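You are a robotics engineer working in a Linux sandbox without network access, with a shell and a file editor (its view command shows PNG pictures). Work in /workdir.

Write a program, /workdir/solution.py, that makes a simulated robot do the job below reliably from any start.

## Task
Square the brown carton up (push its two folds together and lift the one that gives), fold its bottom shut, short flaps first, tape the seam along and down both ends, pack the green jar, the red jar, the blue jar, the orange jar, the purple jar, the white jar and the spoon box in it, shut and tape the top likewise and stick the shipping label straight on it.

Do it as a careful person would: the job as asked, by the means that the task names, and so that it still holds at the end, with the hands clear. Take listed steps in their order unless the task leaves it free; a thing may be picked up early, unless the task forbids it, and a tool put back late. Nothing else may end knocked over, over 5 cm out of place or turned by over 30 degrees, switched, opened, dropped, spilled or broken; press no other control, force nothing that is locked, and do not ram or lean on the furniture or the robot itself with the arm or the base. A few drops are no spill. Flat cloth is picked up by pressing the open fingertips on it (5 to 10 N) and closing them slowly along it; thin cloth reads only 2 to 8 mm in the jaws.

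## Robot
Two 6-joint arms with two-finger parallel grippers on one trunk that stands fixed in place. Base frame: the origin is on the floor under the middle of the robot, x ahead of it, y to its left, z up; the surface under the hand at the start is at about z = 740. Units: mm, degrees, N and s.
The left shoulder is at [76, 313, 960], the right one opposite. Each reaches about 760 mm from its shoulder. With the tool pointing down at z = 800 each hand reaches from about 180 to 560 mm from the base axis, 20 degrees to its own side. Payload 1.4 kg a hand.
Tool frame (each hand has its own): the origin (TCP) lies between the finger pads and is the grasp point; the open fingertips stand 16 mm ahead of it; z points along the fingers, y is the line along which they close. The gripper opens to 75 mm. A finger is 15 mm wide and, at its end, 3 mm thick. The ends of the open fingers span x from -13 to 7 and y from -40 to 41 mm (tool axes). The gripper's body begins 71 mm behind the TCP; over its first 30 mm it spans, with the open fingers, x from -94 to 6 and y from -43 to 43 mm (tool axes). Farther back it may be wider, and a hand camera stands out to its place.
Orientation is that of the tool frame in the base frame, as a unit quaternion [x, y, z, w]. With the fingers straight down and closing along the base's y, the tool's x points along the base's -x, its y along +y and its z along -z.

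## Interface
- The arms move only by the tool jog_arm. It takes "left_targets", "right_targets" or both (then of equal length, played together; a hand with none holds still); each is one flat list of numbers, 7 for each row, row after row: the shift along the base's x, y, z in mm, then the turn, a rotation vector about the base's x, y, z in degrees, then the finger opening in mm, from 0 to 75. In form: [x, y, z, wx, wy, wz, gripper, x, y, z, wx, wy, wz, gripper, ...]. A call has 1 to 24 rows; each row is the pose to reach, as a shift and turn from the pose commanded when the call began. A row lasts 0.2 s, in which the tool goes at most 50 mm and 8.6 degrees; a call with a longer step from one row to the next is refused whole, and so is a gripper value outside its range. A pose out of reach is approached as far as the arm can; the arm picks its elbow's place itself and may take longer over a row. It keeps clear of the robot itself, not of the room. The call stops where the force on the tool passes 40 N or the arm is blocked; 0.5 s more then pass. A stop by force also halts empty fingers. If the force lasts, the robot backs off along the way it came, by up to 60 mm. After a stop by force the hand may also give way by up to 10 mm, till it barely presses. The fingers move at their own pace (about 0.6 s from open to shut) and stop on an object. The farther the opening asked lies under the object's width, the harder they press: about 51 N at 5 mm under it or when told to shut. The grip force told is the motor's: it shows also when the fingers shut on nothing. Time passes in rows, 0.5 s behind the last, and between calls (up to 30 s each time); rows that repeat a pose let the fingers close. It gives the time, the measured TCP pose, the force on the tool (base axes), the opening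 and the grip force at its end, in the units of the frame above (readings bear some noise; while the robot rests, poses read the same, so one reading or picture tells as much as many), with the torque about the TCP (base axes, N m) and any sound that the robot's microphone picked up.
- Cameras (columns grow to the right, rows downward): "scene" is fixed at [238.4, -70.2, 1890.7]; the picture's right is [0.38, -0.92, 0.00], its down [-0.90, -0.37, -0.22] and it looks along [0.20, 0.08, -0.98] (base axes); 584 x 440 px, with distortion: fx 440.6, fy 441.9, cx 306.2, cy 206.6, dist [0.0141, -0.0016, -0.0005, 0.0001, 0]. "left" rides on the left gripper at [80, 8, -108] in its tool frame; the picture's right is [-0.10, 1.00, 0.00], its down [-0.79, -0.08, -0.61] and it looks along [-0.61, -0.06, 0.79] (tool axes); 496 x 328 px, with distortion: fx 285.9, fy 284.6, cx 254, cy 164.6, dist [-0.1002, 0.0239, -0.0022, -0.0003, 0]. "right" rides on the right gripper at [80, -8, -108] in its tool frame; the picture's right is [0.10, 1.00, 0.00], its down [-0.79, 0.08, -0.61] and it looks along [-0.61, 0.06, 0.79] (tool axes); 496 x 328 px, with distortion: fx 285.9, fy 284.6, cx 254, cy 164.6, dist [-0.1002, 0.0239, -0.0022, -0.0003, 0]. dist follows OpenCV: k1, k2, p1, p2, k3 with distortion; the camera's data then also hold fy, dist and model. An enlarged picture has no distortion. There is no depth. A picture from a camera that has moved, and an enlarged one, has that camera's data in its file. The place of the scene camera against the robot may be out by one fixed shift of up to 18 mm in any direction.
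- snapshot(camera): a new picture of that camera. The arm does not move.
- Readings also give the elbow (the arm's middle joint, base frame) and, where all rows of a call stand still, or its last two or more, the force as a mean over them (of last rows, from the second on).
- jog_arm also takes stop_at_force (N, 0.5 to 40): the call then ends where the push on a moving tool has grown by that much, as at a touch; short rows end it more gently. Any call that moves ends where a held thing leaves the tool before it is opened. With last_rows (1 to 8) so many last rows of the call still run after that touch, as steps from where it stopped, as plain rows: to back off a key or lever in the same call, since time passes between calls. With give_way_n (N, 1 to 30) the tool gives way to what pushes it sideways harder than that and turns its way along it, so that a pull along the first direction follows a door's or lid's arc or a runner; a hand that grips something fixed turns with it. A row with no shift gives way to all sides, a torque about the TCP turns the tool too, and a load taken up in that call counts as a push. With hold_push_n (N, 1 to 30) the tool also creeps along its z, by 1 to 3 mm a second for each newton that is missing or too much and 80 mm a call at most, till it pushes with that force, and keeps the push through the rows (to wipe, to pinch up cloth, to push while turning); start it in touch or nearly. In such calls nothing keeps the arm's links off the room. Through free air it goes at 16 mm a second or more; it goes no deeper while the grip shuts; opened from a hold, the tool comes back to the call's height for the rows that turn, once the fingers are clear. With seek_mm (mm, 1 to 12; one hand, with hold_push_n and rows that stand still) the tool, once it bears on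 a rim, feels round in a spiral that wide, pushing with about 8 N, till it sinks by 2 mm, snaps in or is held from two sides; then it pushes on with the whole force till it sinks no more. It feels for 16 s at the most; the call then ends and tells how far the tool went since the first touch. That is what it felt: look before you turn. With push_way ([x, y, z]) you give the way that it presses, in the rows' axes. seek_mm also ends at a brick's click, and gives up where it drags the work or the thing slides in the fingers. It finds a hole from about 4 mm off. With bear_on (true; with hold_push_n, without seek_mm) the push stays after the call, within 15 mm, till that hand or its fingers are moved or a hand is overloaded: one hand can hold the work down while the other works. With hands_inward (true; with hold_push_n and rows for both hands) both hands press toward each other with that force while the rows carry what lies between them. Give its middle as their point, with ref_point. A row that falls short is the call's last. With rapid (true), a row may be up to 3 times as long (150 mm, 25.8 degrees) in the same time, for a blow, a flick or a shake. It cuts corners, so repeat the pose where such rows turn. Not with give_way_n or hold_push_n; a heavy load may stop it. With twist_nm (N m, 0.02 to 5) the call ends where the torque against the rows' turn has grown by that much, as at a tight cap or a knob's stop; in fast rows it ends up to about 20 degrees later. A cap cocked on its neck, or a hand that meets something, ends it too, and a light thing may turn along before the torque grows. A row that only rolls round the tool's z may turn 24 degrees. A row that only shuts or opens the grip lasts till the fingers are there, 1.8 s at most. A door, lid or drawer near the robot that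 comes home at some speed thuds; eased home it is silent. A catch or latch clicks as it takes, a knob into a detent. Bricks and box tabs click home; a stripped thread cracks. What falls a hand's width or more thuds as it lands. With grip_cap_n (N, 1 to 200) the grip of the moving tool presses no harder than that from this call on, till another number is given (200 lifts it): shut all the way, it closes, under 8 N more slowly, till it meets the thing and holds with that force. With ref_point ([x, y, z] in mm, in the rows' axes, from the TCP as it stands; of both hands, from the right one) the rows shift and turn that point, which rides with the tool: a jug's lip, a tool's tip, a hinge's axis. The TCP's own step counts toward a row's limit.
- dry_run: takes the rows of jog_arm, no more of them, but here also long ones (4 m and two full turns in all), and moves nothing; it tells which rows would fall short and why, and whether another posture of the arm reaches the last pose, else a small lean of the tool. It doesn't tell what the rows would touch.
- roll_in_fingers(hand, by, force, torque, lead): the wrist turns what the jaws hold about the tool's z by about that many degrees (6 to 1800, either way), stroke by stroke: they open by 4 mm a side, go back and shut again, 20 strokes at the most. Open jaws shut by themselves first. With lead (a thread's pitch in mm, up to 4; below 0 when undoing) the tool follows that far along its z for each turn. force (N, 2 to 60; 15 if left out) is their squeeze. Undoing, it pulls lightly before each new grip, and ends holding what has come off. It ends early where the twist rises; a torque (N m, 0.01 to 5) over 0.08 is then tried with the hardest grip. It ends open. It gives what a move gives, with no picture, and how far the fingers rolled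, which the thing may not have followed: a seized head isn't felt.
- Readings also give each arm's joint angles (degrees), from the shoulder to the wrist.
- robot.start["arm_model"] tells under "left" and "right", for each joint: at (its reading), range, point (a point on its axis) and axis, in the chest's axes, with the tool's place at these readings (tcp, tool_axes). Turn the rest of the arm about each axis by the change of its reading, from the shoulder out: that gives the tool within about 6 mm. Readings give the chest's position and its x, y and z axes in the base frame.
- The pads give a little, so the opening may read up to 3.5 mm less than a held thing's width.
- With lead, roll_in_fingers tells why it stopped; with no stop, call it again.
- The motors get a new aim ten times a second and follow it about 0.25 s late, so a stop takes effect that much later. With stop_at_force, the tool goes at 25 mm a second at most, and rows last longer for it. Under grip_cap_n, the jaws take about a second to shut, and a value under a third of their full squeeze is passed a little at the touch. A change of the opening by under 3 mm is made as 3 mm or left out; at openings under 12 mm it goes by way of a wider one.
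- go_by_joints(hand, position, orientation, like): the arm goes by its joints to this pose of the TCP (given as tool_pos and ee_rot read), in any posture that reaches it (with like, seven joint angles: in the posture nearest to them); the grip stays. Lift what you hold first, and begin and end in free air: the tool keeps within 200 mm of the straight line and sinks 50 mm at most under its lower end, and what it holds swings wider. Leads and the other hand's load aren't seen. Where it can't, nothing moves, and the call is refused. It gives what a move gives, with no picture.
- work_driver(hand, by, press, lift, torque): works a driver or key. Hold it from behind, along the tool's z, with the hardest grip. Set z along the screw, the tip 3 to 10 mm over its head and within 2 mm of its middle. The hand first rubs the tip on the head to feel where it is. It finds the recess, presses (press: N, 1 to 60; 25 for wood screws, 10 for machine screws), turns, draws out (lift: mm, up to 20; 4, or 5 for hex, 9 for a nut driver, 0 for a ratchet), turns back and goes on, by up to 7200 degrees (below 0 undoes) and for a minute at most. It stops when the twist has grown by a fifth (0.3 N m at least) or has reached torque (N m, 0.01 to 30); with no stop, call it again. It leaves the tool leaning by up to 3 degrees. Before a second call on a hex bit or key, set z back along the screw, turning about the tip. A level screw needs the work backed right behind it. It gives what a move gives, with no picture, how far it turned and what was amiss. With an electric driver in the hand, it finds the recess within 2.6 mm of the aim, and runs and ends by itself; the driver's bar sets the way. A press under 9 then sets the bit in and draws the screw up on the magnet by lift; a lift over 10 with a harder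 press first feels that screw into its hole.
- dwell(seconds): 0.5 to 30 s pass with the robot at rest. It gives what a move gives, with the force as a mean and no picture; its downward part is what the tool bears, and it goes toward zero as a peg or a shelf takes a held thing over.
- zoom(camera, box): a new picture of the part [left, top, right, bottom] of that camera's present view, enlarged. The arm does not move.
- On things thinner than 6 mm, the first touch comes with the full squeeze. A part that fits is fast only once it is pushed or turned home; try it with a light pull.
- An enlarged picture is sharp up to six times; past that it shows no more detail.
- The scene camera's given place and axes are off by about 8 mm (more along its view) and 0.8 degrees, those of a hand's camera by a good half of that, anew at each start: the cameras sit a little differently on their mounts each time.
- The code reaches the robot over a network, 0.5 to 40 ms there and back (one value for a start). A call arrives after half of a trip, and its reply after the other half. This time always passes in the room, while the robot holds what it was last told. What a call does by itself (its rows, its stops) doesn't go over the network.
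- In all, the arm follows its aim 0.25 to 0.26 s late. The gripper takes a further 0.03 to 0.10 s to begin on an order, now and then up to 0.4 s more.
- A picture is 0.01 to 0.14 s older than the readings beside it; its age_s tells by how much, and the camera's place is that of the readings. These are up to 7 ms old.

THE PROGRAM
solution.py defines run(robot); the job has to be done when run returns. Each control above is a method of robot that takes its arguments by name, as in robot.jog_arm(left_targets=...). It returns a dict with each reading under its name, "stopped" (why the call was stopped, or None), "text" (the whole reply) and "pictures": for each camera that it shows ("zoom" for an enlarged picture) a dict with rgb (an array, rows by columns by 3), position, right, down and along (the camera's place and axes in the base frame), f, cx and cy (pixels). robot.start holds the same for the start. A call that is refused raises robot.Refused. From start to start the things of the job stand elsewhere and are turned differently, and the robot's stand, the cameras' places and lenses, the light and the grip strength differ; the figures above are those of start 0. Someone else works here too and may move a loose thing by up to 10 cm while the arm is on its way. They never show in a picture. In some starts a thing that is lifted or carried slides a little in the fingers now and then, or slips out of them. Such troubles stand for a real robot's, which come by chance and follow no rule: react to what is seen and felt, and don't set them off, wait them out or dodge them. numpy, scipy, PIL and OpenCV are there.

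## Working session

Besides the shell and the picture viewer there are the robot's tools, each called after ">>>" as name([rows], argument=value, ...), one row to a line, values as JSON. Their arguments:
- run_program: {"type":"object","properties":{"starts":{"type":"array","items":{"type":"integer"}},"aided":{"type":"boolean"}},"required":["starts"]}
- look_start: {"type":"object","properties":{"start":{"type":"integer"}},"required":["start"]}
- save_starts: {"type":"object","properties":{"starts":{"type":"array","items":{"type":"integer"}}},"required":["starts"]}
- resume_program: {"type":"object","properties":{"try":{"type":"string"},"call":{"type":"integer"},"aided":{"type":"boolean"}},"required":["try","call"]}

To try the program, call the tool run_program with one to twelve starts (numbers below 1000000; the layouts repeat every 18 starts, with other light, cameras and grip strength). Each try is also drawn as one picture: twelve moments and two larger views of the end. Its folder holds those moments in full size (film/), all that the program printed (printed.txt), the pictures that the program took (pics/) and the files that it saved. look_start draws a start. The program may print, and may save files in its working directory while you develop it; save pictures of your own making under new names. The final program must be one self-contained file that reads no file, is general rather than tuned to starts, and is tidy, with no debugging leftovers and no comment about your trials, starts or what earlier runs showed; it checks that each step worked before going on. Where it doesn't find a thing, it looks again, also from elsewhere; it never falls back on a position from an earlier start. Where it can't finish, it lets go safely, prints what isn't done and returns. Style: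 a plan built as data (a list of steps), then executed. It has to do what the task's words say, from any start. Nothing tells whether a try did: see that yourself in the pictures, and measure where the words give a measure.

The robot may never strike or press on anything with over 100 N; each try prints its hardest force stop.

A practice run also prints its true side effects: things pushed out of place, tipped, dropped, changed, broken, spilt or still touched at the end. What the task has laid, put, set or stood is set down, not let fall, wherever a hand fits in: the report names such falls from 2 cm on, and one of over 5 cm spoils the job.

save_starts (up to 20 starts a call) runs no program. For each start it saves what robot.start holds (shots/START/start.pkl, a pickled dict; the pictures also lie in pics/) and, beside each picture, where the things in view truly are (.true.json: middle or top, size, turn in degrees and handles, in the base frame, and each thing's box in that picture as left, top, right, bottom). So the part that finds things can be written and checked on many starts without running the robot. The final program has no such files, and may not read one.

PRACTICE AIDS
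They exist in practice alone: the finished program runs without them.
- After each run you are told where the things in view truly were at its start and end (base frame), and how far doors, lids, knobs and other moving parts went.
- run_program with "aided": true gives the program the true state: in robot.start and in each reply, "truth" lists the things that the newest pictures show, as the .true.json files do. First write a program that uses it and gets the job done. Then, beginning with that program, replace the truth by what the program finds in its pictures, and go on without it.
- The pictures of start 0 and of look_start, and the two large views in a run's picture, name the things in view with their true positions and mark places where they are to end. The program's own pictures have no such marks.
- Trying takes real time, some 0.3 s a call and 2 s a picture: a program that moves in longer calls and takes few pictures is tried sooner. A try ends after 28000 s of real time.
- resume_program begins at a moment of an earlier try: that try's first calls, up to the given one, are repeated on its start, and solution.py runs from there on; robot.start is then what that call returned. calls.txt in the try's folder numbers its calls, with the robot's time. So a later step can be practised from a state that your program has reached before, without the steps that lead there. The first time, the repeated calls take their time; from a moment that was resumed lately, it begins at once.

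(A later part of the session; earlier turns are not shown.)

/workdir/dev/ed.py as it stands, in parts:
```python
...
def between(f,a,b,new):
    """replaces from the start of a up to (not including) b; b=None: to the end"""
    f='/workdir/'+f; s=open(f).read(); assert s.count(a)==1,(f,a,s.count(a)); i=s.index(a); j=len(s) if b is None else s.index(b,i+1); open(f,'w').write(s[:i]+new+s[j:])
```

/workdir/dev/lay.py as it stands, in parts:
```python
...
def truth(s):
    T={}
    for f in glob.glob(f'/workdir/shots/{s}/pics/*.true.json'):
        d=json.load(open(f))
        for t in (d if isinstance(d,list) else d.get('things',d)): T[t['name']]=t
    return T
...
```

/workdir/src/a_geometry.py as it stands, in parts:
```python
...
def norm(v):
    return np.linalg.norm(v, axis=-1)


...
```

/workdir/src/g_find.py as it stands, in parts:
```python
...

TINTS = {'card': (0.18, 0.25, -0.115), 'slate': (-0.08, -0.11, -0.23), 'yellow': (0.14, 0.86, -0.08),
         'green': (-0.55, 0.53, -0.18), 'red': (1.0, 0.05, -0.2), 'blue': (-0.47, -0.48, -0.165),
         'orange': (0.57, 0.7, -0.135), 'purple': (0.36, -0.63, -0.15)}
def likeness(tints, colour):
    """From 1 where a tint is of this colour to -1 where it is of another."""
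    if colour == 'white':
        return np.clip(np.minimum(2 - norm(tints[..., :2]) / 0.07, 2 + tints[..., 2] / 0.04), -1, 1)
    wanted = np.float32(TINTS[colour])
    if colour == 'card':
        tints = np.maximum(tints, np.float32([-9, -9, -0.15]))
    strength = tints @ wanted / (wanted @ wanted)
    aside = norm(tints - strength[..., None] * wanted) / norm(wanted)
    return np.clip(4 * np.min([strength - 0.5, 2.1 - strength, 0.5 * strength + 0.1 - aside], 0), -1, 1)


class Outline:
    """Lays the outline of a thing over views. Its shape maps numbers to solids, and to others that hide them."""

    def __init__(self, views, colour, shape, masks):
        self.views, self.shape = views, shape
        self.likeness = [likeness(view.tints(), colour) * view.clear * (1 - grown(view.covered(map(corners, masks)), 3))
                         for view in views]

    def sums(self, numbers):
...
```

```bash
cd /workdir; cat src/q_steps.py src/r_plan.py dev/aid.py dev/x18.py dev/b.sh dev/off.py dev/offs.sh
```

```text
# ---------------------------------------------------------------------------------------------
# Making room. What a step needs is told by a function that gives its merit in a supposed cell.
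# ---------------------------------------------------------------------------------------------

Stand = namedtuple('Stand', 'x y yaw suits')


def loose(cell):
    """The goods that still stand on the table, the nearest to the work first."""
    return sorted(set(ITEMS) - set(cell.packed), key=lambda name: norm(place(cell.items[name]) - WORK))


def make_room(cell, suits):
    """Sets those goods aside that stand in the way of a step."""
    away = loose(cell)
    wanted = min(FAIR, suits(cell.supposed(away)) - 0.3)
    expect(np.isfinite(wanted), 'there is no room for the hands')
    if suits(cell) >= wanted:
        return
    for name in away[::-1]:
        if suits(cell.supposed(set(away) - {name})) >= wanted:
            away.remove(name)

    def harmless(pose):
        then = cell.supposed(away)
        then.set_item(name, pose)
        return suits(then) >= wanted

    while away:
        name = away.pop()
        find_item(cell, name)
        move_item(cell, name, harmless)


def box_spots(cell, stand, tipping):
    """Free poses for the box, tipped by this angle, and their costs: the nearest to the wished stand first."""
    attitude = rot(X, tipping) @ rot(Z, -heading(cell.box)) @ shift(-place(cell.box)) @ cell.box
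    outline = carried(attitude, box_outline(extent(cell.upper), extent(cell.lower)))
    c = choices(x=range(300, 541, 20), y=range(-160, 161, 20), yaw=stand.yaw + np.arange(-24, 25, 8))
    spots = on_table(c.x, c.y, c.yaw)[:, 0] @ shift(0, 0, -outline[:, 2].min())
    balls = carried(spots, outline[::2])
    room = gap(balls, cell.solids('table', 'carton'))
    costs = norm(vec(c.x - stand.x, c.y - stand.y, 4 * (c.yaw - stand.yaw)))[:, 0] / 400 + np.maximum(0, 0.6 - room / 80)
    order = [n for n in np.argsort(costs) if room[n] > 12 and cell.inside_table(balls[n]).min() > -45]
    return spots[order] @ attitude, costs[order]


def move_merit(cell, stand, spot):
    score = stand.suits(cell.supposed(box=spot))
    return weakest(score, plan_carry(cell, spot)[0]) if np.isfinite(score) else score


def plan_stand(cell, stand, tipping):
    """The best pose found for the box, among some that differ well from each other."""
    (spots, costs), plans = box_spots(cell, stand, tipping), []
    while len(spots) and len(plans) < 24 and top(plans)[0] < GOOD - len(plans) / 20:
        plans.append((move_merit(cell, stand, spots[0]) - costs[0] / 2, spots[0]))
        other = norm(place(spots) - place(spots[0])) + 3 * norm(turn_between(spots, spots[0])) > 45
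        spots, costs = spots[other], costs[other]
    return top(plans)


def stand_box(cell, stand, tipping=0):
    """Has the box stand, tipped by this angle, where a step can be done; moves goods aside if need be."""
    here = -np.inf if tipping else stand.suits(cell)
    if here > GOOD - 0.2:
        return
    score, spot = top([(here + 0.2, None), plan_stand(cell, stand, tipping)])
    if score < FAIR and loose(cell):
        bare = cell.supposed(loose(cell))
        better, spot = top([(score + 0.3, spot), plan_stand(bare, stand, tipping)])
        if better > score + 0.3:
            make_room(cell, lambda then: move_merit(then, stand, spot))
            score = better
    print('stand', round(here, 2), round(score, 2))  #dbg
    expect(np.isfinite(score), 'there is no room for the carton')
    if spot is not None:
        carry(cell, spot)
        find_box(cell)


def tipping_merit(cell):
    """The merit of tipping the box over where it stands."""
    spots, _ = box_spots(cell, Stand(*place(cell.box)[:2], 90, None), 90)
    return plan_carry(cell, spots[0])[0] if len(spots) else -np.inf


def bottom_merit(cell):
    return weakest(plan_flaps(cell, OVERFOLD_SHORT)[0], plan_flaps(cell.supposed(upper=(90, 0, 90, 0)), SHUT_LONG)[0])


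def packing_merit(cell):
    spread = cell.supposed(upper=(-50, 0, -50, 0))
    puts = [top((put.merit, None) for _, _, put in packing_ways(spread, name))[0] for name in ITEMS[1::2] + ITEMS[-1:]]
    return weakest(*puts, plan_flaps(cell, SPREAD_SHORT)[0], plan_flaps(spread, RAISE_SHORT)[0])


FOR_TIPPING = Stand(400, 0, 90, tipping_merit)
FOR_FOLDING = Stand(400, -10, 98, bottom_merit)
FOR_TAPING = Stand(430, -60, 133, lambda cell: plan_tape(cell)[0])
FOR_PACKING = Stand(400, 0, 98, packing_merit)
FOR_TUCKING = Stand(410, -30, 110, lambda cell: plan_tuck(cell)[0])
FOR_LABELLING = Stand(420, -20, 110, lambda cell: plan_label(cell)[0])


# ---------------------------------------------------------------------------------------------
# The steps. Each ends with a look that shows whether it worked, and can be taken up again.
# ---------------------------------------------------------------------------------------------

def square(cell):
    find_sleeve(cell)
    if cell.opened < 80:
        make_room(cell, lambda then: plan_square(then)[0])
        square_up(cell)
        find_sleeve(cell)
    expect(cell.opened > 80, 'the carton is not square')
    cell.set_box(cell.sleeve @ shift(0, 0, SHORT / 2 + CARD) @ rot(Z, 90) @ rot(X, 90))


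def turn_up(cell, bottom, stand):
    """Tips the box over, away from the robot, until its bottom or its top is up."""
    while cell.box[2, 2] < 0.5 or cell.bottom_up != bottom:
        last = cell.box[2, 2] < 0.5
        if not np.isfinite(plan_stand(cell.supposed(loose(cell)), stand if last else FOR_TIPPING, 90)[0]):
            stand_box(cell, FOR_TIPPING)
        stand_box(cell, stand if last else FOR_TIPPING, 90)


def fold_flaps(cell, fold):
    short = push_flaps(cell, fold)
    seen = find_box(cell)
    print('short', I(short), 'seen', I(seen))  #dbg


def fold_bottom(cell):
    stand_box(cell, FOR_FOLDING)
    fold_flaps(cell, OVERFOLD_SHORT)
    fold_flaps(cell, SHUT_LONG)


def tape_seam(cell):
    stand_box(cell, FOR_TAPING)
    find_gun(cell)
    if gun_access(cell, cell.gun, TAPE_GRASP) < 0.3:
        spot = best(plan_gun_turn(cell))
        print('gun turn', plan_gun_turn(cell)[0], I(place(spot)), I(heading(spot)))  #dbg
        take_gun(cell, TURN_GRASP)
        lay_gun(cell, spot)
        find_gun(cell)
    take_gun(cell, TAPE_GRASP)
    tape(cell)
    lay_gun(cell, cell.gun)
    cell.go_home('right')
    seen = find_box(cell)
    print('seen', I(seen))  #dbg
    expect(min(seen[side] for side in LONG_FLAPS) > 75, 'the tape does not hold the flaps shut')


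def spread_top(cell):
    stand_box(cell, FOR_PACKING)
    fold_flaps(cell, SPREAD_SHORT)


def pack(cell, name):
    find_item(cell, name)
    pack_item(cell, name)
    find_box(cell)


def tuck_top(cell):
    stand_box(cell, FOR_TUCKING)
    tuck_flaps(cell)
    seen = find_box(cell)
    print('seen', I(seen))  #dbg
    fold_flaps(cell, SHUT_LONG)


def label_box(cell):
    stand_box(cell, FOR_LABELLING)
    find_label(cell)
    stick_label(cell)
    find_box(cell)


def return_gun(cell):
    stand_box(cell, FOR_TIPPING._replace(suits=lambda then: 1 + gun_access(then, cell.gun_home, TURN_GRASP)))
    find_gun(cell)
    take_gun(cell, TURN_GRASP)
    lay_gun(cell, cell.gun_home)
    find_gun(cell)
    expect(norm(place(cell.gun - cell.gun_home)) < 20, 'the tape gun is not back in its place')


# ---------------------------------------------------------------------------------------------
# The plan, and carrying it out
# ---------------------------------------------------------------------------------------------

Step = namedtuple('Step', 'name action arguments', defaults=((),))
PLAN = [
    Step('measure the arms against the carton and the board', calibrate),
    Step('find the things on the table', survey),
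    Step('feel the height of the table', feel_table),
    Step('square the carton up', square),
    Step('stand it bottom up', turn_up, (True, FOR_FOLDING)),
    Step('fold the bottom shut', fold_bottom),
    Step('tape the bottom', tape_seam),
    Step('turn it right side up', turn_up, (False, FOR_PACKING)),
    Step('spread the short top flaps', spread_top),
    *(Step(f'pack the {name}', pack, (name,)) for name in ITEMS),
    Step('raise the short top flaps', fold_flaps, (RAISE_SHORT,)),
    Step('fold the top shut', tuck_top),
    Step('tape the top', tape_seam),
    Step('stick the label on', label_box),
    Step('put the tape gun back', return_gun),
]
TRIES = 3


def let_go(cell):
    """After trouble: sets down what the hands hold and takes them out of the way."""
    for hand, arm in cell.arms.items():
        arm.accept()
        arm.contact = TIP * Z
    for hand, arm in cell.arms.items():
        cell.move(speed=12, **{hand: Aim(shift(0, 0, 30) @ arm.aim @ shift(0, 0, -15))})
    for hand, arm in cell.arms.items():
        if arm.load.name == 'gun':
            lay_gun(cell, cell.gun)
        arm.load = NO_LOAD
        cell.go_home(hand)


def attempt(cell, step):
    """Tries a step several times, and tells whether it worked."""
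    for number in range(TRIES):
        try:
            if number and cell.box is not None:
                find_box(cell)
            step.action(cell, *step.arguments)
            return True
        except (Trouble, cell.robot.Refused) as trouble:
            print(f'{step.name}: {trouble}')
            cell.troubled()  #dbg
        try:
            let_go(cell)
        except (Trouble, cell.robot.Refused) as trouble:
            print(f'letting go: {trouble}')
    return False


def run(robot):
    cell = Cell(robot)
    for number, step in enumerate(PLAN):
        if not attempt(cell, step):
            print('Not done:', '; '.join(step.name for step in PLAN[number:]))
            return
    print('The carton is packed, taped and labelled.')
# ---- development aids (never in the final program)
import pickle, time, sys
np.set_printoptions(precision=1, suppress=True, linewidth=170)
def I(v): return '['+' '.join(f'{x:.0f}' for x in np.ravel(v))+']'
class Dev(Cell):
    def __init__(s,robot,cal=None):
        IN_SIM.append(1); Cell.__init__(s,robot); s.log=[]; s.n=0; s.truth={}; s.x={}; s.see(robot.start)
        if 'scene' in robot.start.get('pictures',{}): s.scene={k:v for k,v in robot.start['pictures']['scene'].items() if k!='rgb'}
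    def see(s,r):
        s.t=r.get('t',getattr(s,'t',0)); s.fresh={t['name'] for t in r.get('truth',[])}
        for t in r.get('truth',[]): s.truth[t['name']]=t
    def call(s,control,**kw):
        r=Cell.call(s,control,**kw); s.n+=1; s.see(r)
        extra=[l for l in r['text'].split('\n') if l and not any(l.startswith(k) for k in('stops so','t:','left_','right_','chest','left joints','right joints'))]
        if extra and control=='jog_arm' and not('stop_at_force' in kw and len(extra)==1): print(f'[{s.n}]',[e[:150] for e in extra])
        s.log.append(dict({k:v for k,v in r.items() if k not in('pictures','text','arm_model')},n=s.n,control=control,cams={c:{k:v for k,v in p.items() if k!='rgb'} for c,p in r.get('pictures',{}).items()},
            arms={h:dict(pose=a.pose,reading=a.reading,errors=a.errors) for h,a in s.arms.items()}))
        return r
    def mark(s,name):
        """state for resume_program"""
        st={k:v for k,v in s.__dict__.items() if k not in('robot','log','views','sightings','on_carton')}
        open(f'state_{name}.pkl','wb').write(pickle.dumps(plain(st)))
    def troubled(s):
        import traceback; print('   at',' < '.join(f'{f.name}:{f.lineno}' for f in traceback.extract_tb(sys.exc_info()[2])[::-1]),f'[{s.n}]'); s.troubles=getattr(s,'troubles',[])+[str(sys.exc_info()[1])[:60]]; s.snap('scene'); s.ang()
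    def save(s): pickle.dump(s.log,open('log.pkl','wb'))
    def snap(s,c): return s.call('snapshot',camera=c)['pictures'][c]
    def zoom_at(s,p,size):
        c=s.scene; d=np.asarray(p,float)-c['position']; z=d@c['along']; u=c['cx']+c['f']*(d@c['right'])/z; v=c['cy']+c['f']*(d@c['down'])/z
        w=min(size*c['f']/z/2,219); u=np.clip(u,w*1.32,584-w*1.32); v=np.clip(v,w,440-w)
        return s.call('zoom',camera='scene',box=[int(b) for b in(max(0,u-w*1.32),v-w,min(584,u+w*1.32),v+w)])
    def st(s,tag='',hs=HANDS):
        o=f'[{s.n}] {tag}'
        for h in hs:
            a=s.arms[h]; p=at(a.pose,a.contact); o+=f' |{h[0].upper()} p{I(p)} e{I(p-at(a.aim,a.contact))} F{a.push()} w{a.width:.0f}'
        print(o)
    def ang(s,tag=''):
        print('   ',tag,' '.join(f"{''.join(w[0] for w in n.split()[2:])}={t['now']:.0f}{'' if n in s.fresh else '?'}" for n,t in sorted(s.truth.items(),key=lambda x:x[0][::-1]) if 'now' in t and 'carton' in n and n not in('brown carton back wall',) and abs(t['now'])>1.5),
              *[f"{I(t['centre'])} y{t['yaw']:.0f} t{t['tilt']}" for n,t in s.truth.items() if n=='brown carton'])
def plain(o):
    if isinstance(o,tuple) and hasattr(o,'_fields'): return {'@t':type(o).__name__,'v':[plain(x) for x in o]}
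    if isinstance(o,dict): return {k:plain(v) for k,v in o.items()}
    if isinstance(o,(list,tuple)): return type(o)(plain(x) for x in o)
    if type(o).__name__ in globals() and hasattr(o,'__dict__'): return {'@o':type(o).__name__,'v':plain(o.__dict__)}
    return o
def unplain(o):
    if isinstance(o,dict):
        if o.get('@t')=='Load' and len(o['v'])==3: return NO_LOAD
        if '@t' in o: return globals()[o['@t']](*[unplain(x) for x in o['v']])
        if '@o' in o: x=object.__new__(globals()[o['@o']]); x.__dict__.update(unplain(o['v'])); return x
        return {k:unplain(v) for k,v in o.items()}
    if isinstance(o,(list,tuple)): return type(o)(unplain(x) for x in o)
    return o
def resume(robot,run,name):
    import glob; IN_SIM.append(1)
    d=object.__new__(Dev); d.__dict__.update(unplain(pickle.load(open(glob.glob(f'/workdir/runs/{run}*/state_{name}.pkl')[0],'rb')))); d.robot=robot; d.log=[]; d.views=[]
    return d
def truth_things(d):
    for n,t in d.truth.items():
        T=on_table(*t['centre'][:2],t.get('yaw',0)) if 'centre' in t else None
        if n.endswith('jar'): d.things[n]=[drum(T,24,56)]
        if n=='spoon box': d.things[n]=[block(T,(-58,-17,0),(58,17,32))]
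def true_box(d,bottom_up):
    """pose of the upright carton (z up) from the truth"""
    t=d.truth['brown carton']
    c=np.array(t['centre'],float); near=d.guess
    yaw=heading(near)+wrap(t['yaw']-heading(near),180); y=along(rot(Z,yaw),Y); s=np.sign((place(near)-c)@y)
    T=shift(c+s*76.75*y)@rot(Z,yaw); T[2,3]=TABLE+(HALF_FLAT if bottom_up else 49); return T
def true_gun(d):
    g=d.truth['red tape gun']; return on_table(*g['handles'][0][:2],g['yaw'])@shift(0,0,GUN_LEVEL)
def gun_now(d,tag=''):
    g=d.truth['red tape gun']; a=d.arms['right']; G=a.pose@inv(d.grasp)
    print(tag,'gun',I(g['centre']),I(g['handles'][0]),g['yaw'],g['tilt'],'' if 'red tape gun' in d.fresh else 'STALE','model',I(at(G,(92.7,17.8,0))),I(place(G)))
def tape_rep(d,seam,tag,pic=230):
    R=d.arms['right']; r=d.call('dwell',seconds=.6); p=at(inv(seam)@R.pose,R.contact); Gn=inv(seam)@R.pose@inv(TAPE_GRASP)
    print(tag,'roller',I(p),'e',I(atan2(-Gn[2,0],-Gn[0,0])),'axis',I(100*Gn[:3,2]),'F',along(inv(seam),R.push()),'felt',along(inv(seam),-np.array(r['right_mean force'])-4.6*Z),'w',r['right_width'],end='')
    if pic: d.zoom_at(at(R.pose,R.contact),pic)
    d.ang()
def label_rep(d,tag,size=260):
    d.zoom_at(at(lid(d.box),(0,0,20)),size); t=d.truth['shipping label']; print(tag,I(at(inv(lid(d.box)),t['centre'])),round(wrap(t['yaw']-90-heading(d.box),180)),t['tilt'],t['foot_top_z'],'' if t['name'] in d.fresh else 'STALE'); d.ang()

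_take_view=take_view
def take_view(cell,hand,pose=None):
    v=_take_view(cell,hand,pose)
    if not IN_SIM: return v
    v.n=cell.n; v.truth={k:cell.truth[k] for k in cell.fresh}; v.tag=getattr(cell,'tag',''); v.errors=cell.arms[hand].errors.copy(); v.width=cell.arms[hand].width; v.tool=cell.arms[hand].reading
    o=dict(v.__dict__); o['clear']=cv2.imencode('.png',np.uint8(o['clear']*255))[1]; o['rgb']=cv2.imencode('.png',np.ascontiguousarray(o['rgb']))[1]
    o['cell']={k:getattr(cell,k,None) for k in('things','box','upper','lower','sleeve','opened','items','gun','label','gauge','table','packed')}
    with open('views.pkl','ab') as f: pickle.dump([plain(o)],f)
    return v
def load_views(f):
    V=[]; f=open(f,'rb'); O=[]
    while f.peek(1): O+=pickle.load(f)
    for o in O:
        v=object.__new__(View); v.__dict__.update(unplain(o)); v.clear=np.float32(cv2.imdecode(v.clear,-1)/255); v.rgb=cv2.imdecode(v.rgb,-1); V.append(v)
        if hasattr(v,'distortion'):
            K=np.vstack([np.c_[np.diag(v.focus),v.centre],Z]); m,_=cv2.initUndistortRectifyMap(K,np.array(v.distortion,float),None,K,v.rgb.shape[1::-1],cv2.CV_32FC2)
            v.rgb=cv2.remap(v.rgb,m,None,cv2.INTER_CUBIC); v.clear=np.float32(cv2.remap(v.clear,m,None,cv2.INTER_NEAREST))
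    return V
def true_flat(d):
    c=d.truth['brown carton']; return on_table(*c['centre'][:2],c['yaw']+90)@shift(0,-75,0)

import builtins
def print(*a,**k):
    """everything goes to out.txt; only say() reaches the reply"""
    if 'FAKE' in globals() or not IN_SIM: return builtins.print(*a,**k)
    with open('out.txt','a') as f: builtins.print(*a,**k,file=f)
def say(*a): builtins.print(*a)
IN_SIM=[]
def compare_truth(d):
    """perceived places against the truth, after a rigid fit (kept as d.gauge: mine -> true)"""
    T=d.truth; P={n:(place(d.items[n]),T[n]['centre']) for n in ITEMS if n in T}
    P.update(flat=(place(d.sleeve),T['brown carton']['centre']),gun=(place(d.gun),T['red tape gun']['handles'][0]),label=(place(d.label),T['shipping label']['centre']))
    A,B=[np.array([[*p[k][:2],0] for p in P.values()]) for k in(0,1)]
    r=least_squares(lambda x:(at(shift(*x[:2],0)@rot(Z,x[2]),A)-B)[:,:2].ravel(),np.zeros(3),loss='soft_l1'); d.gauge=shift(*r.x[:2],0)@rot(Z,r.x[2])
    return f'gauge{r.x} '+' '.join(f'{n[:3]}{I(e)}' for n,e in zip(P,r.fun.reshape(-1,2)))+' yaw'+str(vec(wrap(heading(d.sleeve)-T['brown carton']['yaw']-90),wrap(heading(d.gun)-T['red tape gun']['yaw']),wrap(heading(d.label)-T['shipping label']['yaw']-90),wrap(heading(d.items[SPOON_BOX])-T[SPOON_BOX]['yaw'],180))+r.x[2])

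def report(d,name,found,true):
    e=at(d.gauge,place(found))-true; print('   found',name,I(place(found)),I(heading(found)),'err',I(e),'' if name in d.fresh else '?')
def box_error(d):
    t=d.truth['brown carton']; B=d.gauge@d.box; c=at(inv(B),t['centre'])
    return f"err {I([c[0],abs(c[1])-76.75,c[2]])} yaw {wrap(heading(B)-t['yaw'],180):.1f}{'' if 'brown carton' in d.fresh else '?'}"
_find_box=find_box
def find_box(d):
    r=_find_box(d); print('   box',I(place(d.box)),I(heading(d.box)),box_error(d) if hasattr(d,'gauge') else '',I(r),end=''); d.ang(); return r
def go(d,first=0,last=99):
    t0=time.time(); k=first
    try:
        for k,step in list(enumerate(PLAN))[first:last]:
            print(f'== {k} {step.name} [call {d.n} t={d.t:.0f} real {time.time()-t0:.0f}]'); d.mark(str(k))
            if not attempt(d,step): say('FAILED',k,step.name,getattr(d,'troubles',[])); return
            if k==2: print(compare_truth(d))
        d.mark(str(k+1)); say('done',getattr(d,'troubles',[]))
    except Exception:
        import traceback; print(traceback.format_exc()); say('CRASH',k,traceback.format_exc()[-200:])
    finally:
        import resource; print('memory',resource.getrusage(resource.RUSAGE_SELF).ru_maxrss//1024,'cpu',round(time.process_time()))
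def run(robot): go(Dev(robot))
#!/bin/bash
# b.sh experiment.py -> solution.py from src modules + aids + experiment
cd /workdir; cat src/[a-y]*.py dev/aid.py "$@" > solution.py; python3 -m py_compile solution.py
"""plans the whole job offline from a recorded 'seen' state: no physics, perception assumed right.  off.py START [first [last]]"""
import sys,glob,pickle,os,time,numpy as np
sys.path.insert(0,'/workdir'); import solution as S
start=sys.argv[1]; first=int(sys.argv[2]) if len(sys.argv)>2 else 3; last=int(sys.argv[3]) if len(sys.argv)>3 else 99
os.makedirs(f'/tmp/off{start}',exist_ok=True); os.chdir(f'/tmp/off{start}')
f=f'state_{first}.pkl' if first>3 else (sorted(glob.glob(f'/workdir/runs/*_start{start}/state_3.pkl')) or glob.glob(f'/workdir/runs/058_start{start}/state_seen.pkl'))[-1]
if len(sys.argv)>4: f=glob.glob(f'/workdir/runs/{sys.argv[4]}_start{start}/state_{first}.pkl')[0]
d=object.__new__(S.Dev); d.__dict__.update(S.unplain(pickle.load(open(f,'rb')))); d.log=[]; d.views=[]
if 'seen' in f: d.flat=d.sleeve; d.bottom_up=False; d.table=S.footing(d,('carton','feeder',*S.ITEMS))
class Fake:
    class Refused(Exception): pass
    def __init__(s): s.T={h:a.command for h,a in d.arms.items()}; s.r={'t':d.t}; s.jog_arm(**{h+'_targets':[0]*6+[a.opening] for h,a in d.arms.items()})
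    def jog_arm(s,**kw):
        for h in S.HANDS:
            if h+'_targets' in kw:
                rows=np.reshape(kw[h+'_targets'],(-1,7)); n=len(rows); r=rows[-1]; T=S.twist([0,0,0,*r[3:6]])@s.T[h]; T[:3,3]=s.T[h][:3,3]+r[:3]; s.T[h]=T; q=S.inverse(h,T)
                s.r.update({h+'_tool_pos':list(T[:3,3]),h+'_ee_rot':list(S.Rotation.from_matrix(T[:3,:3]).as_quat()),h+'_width':r[6],h+'_joint angles':[*q[:2],0,*q[2:]]})
        s.r.update(t=s.r['t']+.5+.2*n,stopped=None,text='',pictures={}); return dict(s.r)
    def dwell(s,seconds): return dict(s.r,**{h+'_mean force':[0,0,0] for h in S.HANDS})
d.robot=Fake(); S.FAKE=True; S.TRIES=1
def expect(ok,msg):
    if not ok and ('room' in msg or 'reach' in msg): raise S.Trouble(msg)
S.expect=expect; nop=lambda *a,**k:None
S.find_box=lambda c:np.array(c.upper); S.take_view=S.tape_rep=S.label_rep=nop
S.find_sleeve=S.find_item=S.find_label=lambda c,*a:c.go_home(*S.HANDS); S.find_gun=lambda c:c.go_home('right')
S.item_search=S.gun_search=lambda *a:(lambda v,near,r:S.Found(near,True)); S.Dev.st=S.Dev.ang=S.Dev.snap=nop; S.Dev.press=lambda *a,**k:0
S.go(d,first,last)
#!/bin/bash
# offs.sh "starts" [first [last]] -> /tmp/offN.txt
cd /workdir; export OMP_NUM_THREADS=1 OPENBLAS_NUM_THREADS=1
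echo $1 | tr ' ' '\n' | xargs -P2 -I{} sh -c "python3 dev/off.py {} $2 $3 > /tmp/off{}.txt 2>&1"
```

```bash
cd /workdir; cat dev/t49.py; echo ------; cat dev/t50.py; echo -----; cat dev/ed.py; ls runs | tail -20; ls runs/059_start16; ls -la runs/059_start16/*.pkl; free -m; nproc
```

```text
import sys,glob,pickle,time; sys.path.insert(0,'/workdir')
from solution import *
import solution as S
def state(s,k):
    d=object.__new__(Dev); d.__dict__.update(unplain(pickle.load(open(f'/workdir/runs/059_start{s}/state_{k}.pkl','rb')))); return d
def truebox(d,T):
    t=T['brown carton']; G=inv(d.gauge); c=at(G,t['centre']); yaw=t['yaw']+heading(G)+180
    B=shift(c)@rot(Z,yaw)@shift(0,-76.75,0); return B
def draw(v,solids,colour='card'):
    im=v.rgb.copy(); m=v.covered(map(corners,solids)); cs,_=cv2.findContours(m,cv2.RETR_LIST,cv2.CHAIN_APPROX_NONE)
    L=likeness(v.tints(),colour); im[L<0]=(im[L<0]*.6+np.array([0,0,100])).astype('uint8'); cv2.drawContours(im,cs,-1,(0,255,0),1); return im
if __name__=='__main__':
  ims=[]
  for s,n,up in((14,297,UPRIGHT),(14,313,(88,0,88,0)),(14,336,(88,51,88,51)),(16,290,UPRIGHT),(16,306,(88,0,88,0)),(16,321,(88,51,88,51)),(17,302,UPRIGHT),(17,333,(88,51,88,51)),(1,285,UPRIGHT),(16,434,SHUT)):
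    V=[v for v in load_views(f'/workdir/runs/059_start{s}/views.pkl') if v.n in(n,n+4)]; d=state(s,5); T={**V[0].truth,**V[1].truth}; B=truebox(d,T); B[2,3]=860.5
    def shape(x,y,yaw,*more): return box_solids(moved(B,x,y,yaw),np.add(np.transpose(more),up).T,UPRIGHT)+[Solid(moved(B,x,y,yaw),vec(110,75,42))],[]
    o=Outline(V,'card',shape,d.solids('table','board','clutter','carton')); t0=time.time()
    N,a=o.fit(around(110,22,(-24,-12,0,12,24),4),[12,12,6]+[8]*4,np.array([0,0,0]+[.15]*4)); print(s,n,N,round(o.agreement(N),2),round(time.time()-t0,1))
    if (s,n) in((17,302),(1,285),(16,290),(16,434)): ims.append(np.hstack([draw(v,shape(*N)[0]) for v in V]))
  cv2.imwrite('/workdir/pics/m.png',np.vstack(ims)[...,::-1])
  S.print=lambda *a,**k:builtins.print(*a,**k)
  for s,n,k in((1,265,4),(14,269,4),(16,262,4),(17,261,4),(1,219,3),(14,231,3),(16,222,3),(17,236,3)):
    V=[v for v in load_views(f'/workdir/runs/059_start{s}/views.pkl') if v.n in(n,n+4)]; d=state(s,k); t=V[1].truth['brown carton']
    F=max((sleeve_search(d,a)(V,d.sleeve) for a in ((2,35,60,90) if k==4 else (2,))),key=lambda f:f.worth); print(s,n,F.more,at(d.gauge,place(F.pose))-t['centre'],round(wrap(heading(d.gauge@F.pose)-t['yaw']-90),1))
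  for s in(1,14,16,17,15):
    A=load_views(f'/workdir/runs/059_start{s}/views.pkl'); d=state(s,3); cal=[v for v in A if v.n>=96][:12]
    for v in cal: v.pose=v.corrected(d.arms[v.hand].errors)
    R=[v for v in cal if v.hand=='right'][-4:]; L=[v for v in A if v.hand=='left' and 96<v.n<150]
    gun_search(d)(R[:2],d.gun,22); label_search(d)(R[2:],d.label,22); item_search(d,SPOON_BOX)(L,d.items[SPOON_BOX],22); sleeve_search(d,2)(A[:11],d.sleeve,22); print()
------
import sys; sys.path.insert(0,'/workdir/dev'); from t49 import *
rows=[]
for s,n,up in((14,297,UPRIGHT),(14,313,(88,0,88,0)),(16,290,UPRIGHT),(16,321,(88,51,88,51)),(17,302,UPRIGHT),(17,333,(88,51,88,51))):
    V=[v for v in load_views(f'/workdir/runs/059_start{s}/views.pkl') if v.n in(n,n+4)]; d=state(s,5); T={**V[0].truth,**V[1].truth}; B=truebox(d,T); B[2,3]=860.5
    for v in V:
        m=v.covered(map(corners,box_solids(B,up))); t=v.tints(); card=(grown(1-m,6)==0)&(v.clear>0)
        tab=v.covered([corners(block(np.eye(4),(x,y,739),(x+100,y+100,740))) for x in np.arange(d.table[0][0]-40,1200,100) for y in range(-1500,1500,100)])
        fl=(grown(m|tab,8)==0)&(v.clear>0)&(likeness(t,'card')>-.3)
        print(s,v.n,'card',np.percentile(t[card],[10,50,90],axis=0).T.ravel()*100,'floor',fl.sum(),np.percentile(t[fl],[10,50,90],axis=0).T.ravel()*100 if fl.sum()>300 else '')
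    if s==16 and n==290 or n==297: rows.append(np.hstack([v.rgb for v in V]))
cv2.imwrite('/workdir/pics/m.png',np.vstack(rows)[...,::-1])
-----
def sub(f,a,b,n=1):
    f='/workdir/'+f; s=open(f).read(); assert s.count(a)>=1,(f,a); assert n==0 or s.count(a)==n,(f,a,s.count(a)); open(f,'w').write(s.replace(a,b))
def between(f,a,b,new):
    """replaces from the start of a up to (not including) b; b=None: to the end"""
    f='/workdir/'+f; s=open(f).read(); assert s.count(a)==1,(f,a,s.count(a)); i=s.index(a); j=len(s) if b is None else s.index(b,i+1); open(f,'w').write(s[:i]+new+s[j:])
058_start0
058_start1
058_start10
058_start11
058_start2
058_start3
058_start4
058_start5
058_start6
058_start7
058_start8
058_start9
059_start1
059_start12
059_start13
059_start14
059_start15
059_start16
059_start17
059_start4
calls.txt
film
film.png
out.txt
pics
printed.txt
solution.py
state_0.pkl
state_1.pkl
state_2.pkl
state_3.pkl
state_4.pkl
state_5.pkl
state_6.pkl
views.pkl
-rw-r--r-- 1 agent agent     6039 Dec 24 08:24 runs/059_start16/state_0.pkl
-rw-r--r-- 1 agent agent    11304 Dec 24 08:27 runs/059_start16/state_1.pkl
-rw-r--r-- 1 agent agent    15466 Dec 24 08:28 runs/059_start16/state_2.pkl
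-rw-r--r-- 1 agent agent    15634 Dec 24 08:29 runs/059_start16/state_3.pkl
-rw-r--r-- 1 agent agent    17835 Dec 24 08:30 runs/059_start16/state_4.pkl
-rw-r--r-- 1 agent agent    17857 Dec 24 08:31 runs/059_start16/state_5.pkl
-rw-r--r-- 1 agent agent    17836 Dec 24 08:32 runs/059_start16/state_6.pkl
-rw-r--r-- 1 agent agent 19839343 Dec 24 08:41 runs/059_start16/views.pkl
               total        used        free      shared  buff/cache   available
Mem:            3984         350        3418          13         438        3634
Swap:              0           0           0
2
```

```bash
cd /workdir; cat runs/059_start16/out.txt | cut -c1-220 | head -120
```

```text
== 0 measure the arms against the carton and the board [call 0 t=0 real 0]
== 1 find the things on the table [call 99 t=148 real 154]
green jar 0.87 red jar 0.84 blue jar 0.74 orange jar 0.76 purple jar 0.77 white jar 0.62 == 2 feel the height of the table [call 139 t=225 real 221]
touch left [359.2 139.5 737.8]
touch left [419.2 160.6 737.4]
touch right [ 379.7 -280.4  739.7]
touch right [ 439.4 -280.   739.3]
after [np.float64(739.4), np.float64(739.0), np.float64(739.6), np.float64(739.0)]
gauge[ 2.  -0.1  0.2] gre[1 1] red[-1 -0] blu[-1 1] ora[-0 1] pur[-1 1] whi[0 -2] spo[1 -1] fla[2 1] gun[1 -1] lab[-1 -0] yaw[ 0.  -0.2 -0.5  0.6]
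== 3 square the carton up [call 219 t=318 real 292]
[232] squeezed(1,) |L p[571 108 746] e[-5 -10 2] F[ -4.8 -14.9   2.6] w0 |R p[490 -235 753] e[3 9 4] F[ 4.9 17.6 -3.2] w35
     lw=2 rw=2 [501 17 742] y-93 t0
[233] squeezed(2, 3, 4) |L p[574 111 747] e[-2 -8 3] F[ -2.8 -10.9   1.7] w0 |R p[489 -218 820] e[2 5 1] F[ 2.6 10.8 -1.5] w35
     lw=29 rw=29 ltf=2 [501 17 742] y-93 t0
[234] squeezed(3, 2, 1, 0) |L p[576 119 743] e[-0 0 -0] F[ 0.2 -0.2 -0.2] w0 |R p[486 -243 750] e[0 0 0] F[ 0.3  0.2 -0.6] w34
     lw=2 rw=2 [501 17 742] y-93 t0
[237] squeezed(1,) |L p[571 109 746] e[-5 -10 3] F[ -4.5 -15.5   1.9] w0 |R p[488 -234 750] e[2 10 2] F[ 4.  16.2  1.5] w35
     lw=2 rw=2 [501 17 742] y-93 t0
[238] squeezed(2, 3, 4) |L p[573 112 747] e[-3 -7 3] F[ -2.9 -10.4   2.7] w0 |R p[490 -216 819] e[3 7 1] F[ 1.9  9.9 -0.5] w34
     lw=32 rw=32 ltf=2 [501 17 742] y-93 t0
[239] squeezed(5, 6, 7) |L p[573 116 770] e[-4 -4 0] F[-1.3 -3.   2.9] w0 |R p[494 -180 861] e[4 5 2] F[ 0.8  3.7 -1. ] w34
     lw=60 rw=60 ltf=3 [501 17 742] y-93 t0
[240] squeezed(8, 9) |L p[569 -11 774] e[-0 -1 2] F[-1.1 -4.2  0.5] w0 |R p[485 -265 882] e[1 5 1] F[ 1.   2.1 -1.7] w34
     lw=79 rw=79 ltf=3 [501 17 742] y-93 t0
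[241] squeezed(10, 11) |L p[568 -9 753] e[-1 -1 4] F[-0.3 -4.5  0.1] w0 |R p[492 -201 888] e[4 4 2] F[ 0.3  1.  -1.9] w34
     lw=101 rw=101 ltf=3 [501 17 742] y-93 t0
[256] over |L p[575 93 880] e[0 1 2] F[ 0.8 -2.5 -1.6] w0 |R p[497 -125 845] e[5 4 5] F[-0.2 -0.2 -4.7] w34
     lw=135 rw=135 [501 17 742] y-93 t0
== 4 stand it bottom up [call 267 t=413 real 370]
stand -inf 1.76
carry [420 -20 860] [98] [np.float64(2.17), np.float64(1.64)]
[271] carried |L p[467 28 872] e[-3 -3 0] F[-1.1 -4.3  1.9] w0 |R p[452 -197 880] e[-4 4 -1] F[0.1 5.5 0.7] w0
     lw=89 rw=89 [436 -83 802] y-93 t20
[273] carried |L p[380 89 890] e[0 -2 1] F[ 0.7 -5.5  0.6] w0 |R p[411 -135 891] e[-1 3 2] F[-0.4  5.5  0.4] w0
     lw=88 rw=88 [322 -31 874] y-81 t79
[275] carried |L p[403 92 861] e[-1 -3 3] F[ 1.2 -5.7 -0.3] w0 |R p[434 -132 863] e[-3 3 5] F[-0.9  6.8 -1.5] w0
     lw=87 rw=87 [343 -28 861] y-81 t90
   box [421 -26 860] [100] err [10 2 0] yaw 0.7 [-17 2 3 1]     lw=87 rw=87 [343 -28 861] y-81 t90
== 5 fold the bottom shut [call 295 t=476 real 421]
flaps [np.float64(1.97), np.float64(1.97)]
[299] pushed |L p[399 100 850] e[-2 7 -3] F[-1.8  3.1  0.5] w62 |R p[441 -152 852] e[-1 -7 -1] F[ 0.9 -2.3 -2.4] w62
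     lw=87 rw=87 lbf=160 rbf=160 [345 -32 861] y-82 t90
   box [421 -25 860] [98] err [3 1 0] yaw -0.2 [93 1 90 1]     lw=87 rw=87 lbf=90 rbf=90 [345 -32 861] y-82 t90
short [8 7] seen [93 1 90 1]
flaps [np.float64(1.88), np.float64(2.02)]
[314] pushed |L p[437 -19 910] e[4 6 -5] F[-1.5 -0.  -6.4] w0 |R p[403 -29 909] e[-4 -3 -4] F[  3.    0.8 -11. ] w0
     lw=88 rw=87? bbf=90 lbf=90 rbf=90 fbf=90 [343 -34 861] y-81 t90
   box [418 -25 860] [100] err [4 1 0] yaw 0.1 [95 49 86 46]     lw=87 rw=87 bbf=48? lbf=90 rbf=90 fbf=49 [343 -34 861] y-80 t90
short [8 7] seen [95 49 86 46]
== 6 tape the bottom [call 326 t=568 real 492]
stand -inf 1.84
carry [460 -60 860] [133] [np.float64(2.22), np.float64(2.15)]
[330] carried |L p[393 75 901] e[0 -1 0] F[ 1.4 -5.7 -0.3] w0 |R p[460 -141 902] e[-6 3 -2] F[-1.6  6.   0.2] w0
     lw=91 rw=91 bbf=48? lbf=90 rbf=90 fbf=49 [356 -54 877] y-73 t90
[332] carried |L p[385 25 901] e[3 1 1] F[ 4.7 -4.8 -0.2] w0 |R p[536 -142 903] e[-5 1 -0] F[-3.3  5.6  0.6] w0
     lw=91 rw=91 bbf=48? lbf=90 rbf=90 fbf=49 [406 -110 879] y-48 t90
[334] carried |L p[384 25 886] e[2 0 3] F[ 6.3 -8.4 -1.9] w0 |R p[536 -142 886] e[-4 1 0] F[-3.6  5.2  0.8] w0
     lw=91 rw=91 bbf=48? lbf=90 rbf=90 fbf=49 [406 -110 862] y-48 t90
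   box [462 -60 860] [132] err [-0 1 0] yaw -0.2 [97 47 88 47]     lw=91 rw=91 bbf=48? lbf=90? rbf=90 fbf=49 [406 -110 861] y-48 t90
gun turn 1.9332307104446187 [391 -440 769] [58]
gun check True [-1 1 0]
gun check True [-0 -1 0]
tape [np.float64(2.03), np.float64(1.53)]
[384] borne |L p[402 8 906] e[-3 4 -2] F[  0.1  -0.3 -14.5] w42
     lw=90 rw=91? bbf=90 lbf=90 rbf=90? fbf=90 [406 -110 861] y-48 t90
1 roller [-114 -1 -46] e [94] axis [-2 100 -1] F [ 7.  -1.6 -1.4] felt [ 6.2 -1.2 -0.7] w 21.8     lw=90 rw=91? bbf=90 lbf=90 rbf=90? fbf=90 [404 -108 864] y-48 t90
[392] ['heard: rip']
[393] ['heard: rip']
7 roller [-78 15 6] e [77] axis [6 100 5] F [ 7.9  0.6 -0.9] felt [ 8.7  0.4 -3.7] w 22.1     lw=90 rw=91? bbf=91 lbf=97 rbf=90? fbf=91 [383 -88 879] y-49 t89
[396] ['heard: rip']
[398] ['heard: snap']
9 roller [97 14 -12] e [53] axis [-2 100 6] F [ 1.2 -0.1 -1.6] felt [ 2.2 -0.8 -1.6] w 21.8     lw=90? rw=92 bbf=53 lbf=90? rbf=90 fbf=53 [256 10 822] y-45 t67
[411] borne |L p[444 55 873] e[-6 18 -29] F[-0.2 -0.4 -1.3] w0
tape the bottom: the left hand slid off the lid
   at expect:25 < bear_down:1819 < tape:1871 < tape_seam:2320 < attempt:2408 [411]
     lw=90? rw=92 bbf=53? lbf=90? rbf=90 fbf=53? rtf=2 [256 11 822] y-45 t67
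   box [300 98 860] [140] err [-22 20 -38] yaw 4.8 [90 90 90 83]     lw=92 rw=92? bbf=53 lbf=89 rbf=89? fbf=53? [257 11 822] y-45 t67
stand -inf 1.4
carry [460 -40 860] [133] [np.float64(1.08), np.float64(2.15)]
[443] carried |L p[271 135 913] e[16 -7 12] F[1.  1.6 0.8] w0 |R p[408 3 921] e[-20 15 18] F[-4.6 -3.2 -7.6] w0
     lw=92? rw=92 bbf=57 lbf=89 rbf=89 fbf=53? [261 18 826] y-40 t70
[445] carried |L p[401 32 921] e[19 -14 19] F[ 0.6  0.4 -1.3] w0 |R p[523 -105 922] e[-18 18 19] F[ -8.4   4.1 -11.1] w0
     lw=92? rw=87 bbf=67 lbf=89 rbf=89 fbf=53 [313 -62 861] y-42 t90
[447] carried |L p[404 27 912] e[23 -18 28] F[ 2.7 -4.2 -7.1] w0 |R p[523 -105 905] e[-18 18 20] F[ -8.1   4.8 -11.3] w0
     lw=92? rw=87 bbf=80 lbf=89 rbf=90 fbf=53 [316 -65 861] y-42 t90
   box [363 90 860] [134] err [-5 1 0] yaw -1.2 [92 52 90 52]     lw=91 rw=91? bbf=54 lbf=90 rbf=90? fbf=53 [312 34 861] y-45 t90
gun check True [0 -2 0]
tape the bottom: there is no room for the hands
   at expect:25 < best:655 < tape:1851 < tape_seam:2320 < attempt:2408 [480]
     lw=91 rw=91? bbf=54 lbf=90 rbf=90? fbf=53? [312 34 861] y-45 t90
   box [366 88 860] [134] err [-1 2 0] yaw -0.8 [97 52 90 52]     lw=91 rw=91? bbf=54 lbf=90 rbf=90? fbf=53 [312 34 861] y-45 t90
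stand -inf 1.32
carry [460 -40 860] [133] [np.float64(2.2), np.float64(2.15)]
[502] carried |L p[310 138 904] e[1 -2 2] F[ 3.4 -1.3  1.4] w0 |R p[472 -20 909] e[1 7 5] F[ 2.2 15.8  3.9] w0
     lw=87 rw=87 bbf=53? lbf=90 rbf=90 fbf=53? [321 -45 858] y-33 t78
[504] carried |L p[383 43 902] e[2 -1 1] F[ 3.1 -1.3  1.1] w0 |R p[543 -116 910] e[2 8 6] F[ 4.2 13.1  2.3] w0
     lw=87 rw=87 bbf=53 lbf=90 rbf=90 fbf=53 [389 -141 867] y-34 t82
[506] carried |L p[384 43 886] e[3 -1 3] F[ 3.5 -3.6  0. ] w0 |R p[543 -116 892] e[2 8 6] F[ 3.7 12.2  2.7] w0
     lw=87 rw=87 bbf=53 lbf=90 rbf=90 fbf=53? [387 -143 864] y-33 t86
   box [430 -81 860] [146] err [0 1 0] yaw -1.9 [90 66 85 96]     lw=87? rw=87 bbf=53? lbf=90 rbf=89 fbf=53 [388 -144 861] y-32 t90
gun check True [-1 -2 0]
tape [np.float64(2.03), np.float64(1.93)]
[534] borne |L p[355 -27 906] e[-4 6 -4] F[ -0.   -0.2 -13.8] w42
     lw=87 rw=87? bbf=90 lbf=90 rbf=90? fbf=90 [385 -142 862] y-32 t90
[539] ['heard: rip']
1 roller [-103 5 -39] e [96] axis [-3 100 6] F [  6.4 -11.8  -1.7] felt [ 5.  -1.  -1.4] w 21.8     lw=87 rw=87? bbf=90 lbf=90 rbf=90? fbf=90 [376 -132 866] y-32 t88
[542] ['heard: rip']
7 roller [-77 16 17] e [77] axis [7 99 10] F [  5.1 -13.2 -15.7] felt [ 8.4  0.4 -4.3] w 21.8     lw=87 rw=87? bbf=90 lbf=90 rbf=90? fbf=89 [357 -124 875] y-35 t88
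[548] ['heard: snap']
9 roller [67 20 22] e [47] axis [6 99 9] F [ -6.8 -12.2 -19. ] felt [ 4.6  0.5 -7.1] w 21.8     lw=87? rw=92 bbf=53 lbf=90? rbf=89 fbf=52 [275 -47 839] y-17 t83
[559] ['the left forearm leant on something, up to 4 N']
[561] ['the left forearm leant on something, up to 4 N']
[561] borne |L p[467 -35 874] e[-27 24 -28] F[ 0.1  0.1 -0.7] w0
tape the bottom: the left hand slid off the lid
   at expect:25 < bear_down:1819 < tape:1871 < tape_seam:2320 < attempt:2408 [561]
     lw=87? rw=92 bbf=53 lbf=90? rbf=89 fbf=52? [275 -47 839] y-18 t83
```

```bash
cd /workdir; cat > /tmp/e.py <<'EOF'
import sys; sys.path.insert(0,'/workdir/dev'); from ed import *
between('src/g_find.py',"    wanted = np.float32(TINTS[colour])\n","class Outline:",'''    wanted, least = np.float32(TINTS[colour]), 0.68 if colour == 'card' else 0.5
    tints = tints[..., :len(wanted)]
    strength = tints @ wanted / (wanted @ wanted)
    aside = norm(tints - strength[..., None] * wanted) / norm(wanted)
    return np.clip(4 * np.min([strength - least, 2.3 - strength, 0.5 * strength + 0.1 - aside], 0), -1, 1)


''')
sub('src/g_find.py',"'card': (0.18, 0.25, -0.115)","'card': (0.18, 0.25)")
sub('dev/t49.py',"t=V[1].truth['brown carton']","t={**V[0].truth,**V[1].truth}.get('brown carton',d.truth['brown carton'])")
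EOF
python3 /tmp/e.py; dev/b.sh dev/x18.py; time python3 dev/t49.py
```

```text
14 297 [ 2.8  0.   0.  10.6 -1.9  1.9  6.5] 0.71 0.5
14 313 [ 2.2 -0.8  0.   0.  -1.8  0.   2.6] 0.76 0.5
14 336 [ 3.  -3.2  1.1  0.  -1.8  0.   2. ] 0.85 0.5
16 290 [ 2.6 -6.9  2.2  0.   1.   2.8 -1.8] 0.86 0.6
16 306 [ 1.5 -3.   0.6  0.   2.2  0.   2.2] 0.82 0.4
16 321 [-0.4 -3.2 -0.4  0.  -6.2  0.  -6. ] 0.79 0.4
17 302 [ 1.1 -0.8 -0.8 39.5  2.5  0.5  0.2] 0.89 0.6
17 333 [ 4.5 -2.2  0.   0.  -5.2  0.  -3. ] 0.93 0.5
1 285 [-119.8 -101.     6.8   43.   -12.1   23.    45.8] 0.44 0.5
16 434 [-13.   34.    5.2   0.   -8.1   0.   -9.9] 0.63 0.5
<carton 0.27><carton 0.99><carton 0.99><carton 0.25>1 265 [30.9] [ 0.6  9.3 -2. ] -0.1
<carton 0.16><carton 0.72><carton 0.73><carton 0.76>14 269 [89.] [ 2.7 -0.2 -2. ] 1.7
<carton 0.09><carton 0.89><carton 0.87><carton 0.88>16 262 [89.5] [ 1.  5. -2.] 0.2
<carton 0.15><carton 0.69><carton 0.69><carton 0.86>17 261 [89.5] [ 1.1 -0.8 -2. ] 0.0
<carton 0.93>1 219 [2.] [-0.4  3.  -2. ] -0.4
<carton 0.93>14 231 [2.] [ 1.7  0.8 -2. ] -0.1
<carton 0.91>16 222 [2.] [ 2.5  0.6 -2. ] 0.0
<carton 0.81>17 236 [2.] [ 0.8  1.3 -2. ] -0.7
<gun 0.97><feeder 0.98><spoon box 0.99><carton 0.91>
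<gun 0.96><feeder 0.92><spoon box 0.98><carton 0.78>
<gun 0.99><feeder 0.99><spoon box 0.99><carton 0.89>
<gun 0.97><feeder 0.91><spoon box 0.99><carton 0.89>
<gun 0.96><feeder 0.96><spoon box 0.99><carton 0.86>
real	0m25.171s
user	0m24.911s
sys	0m0.428s
```

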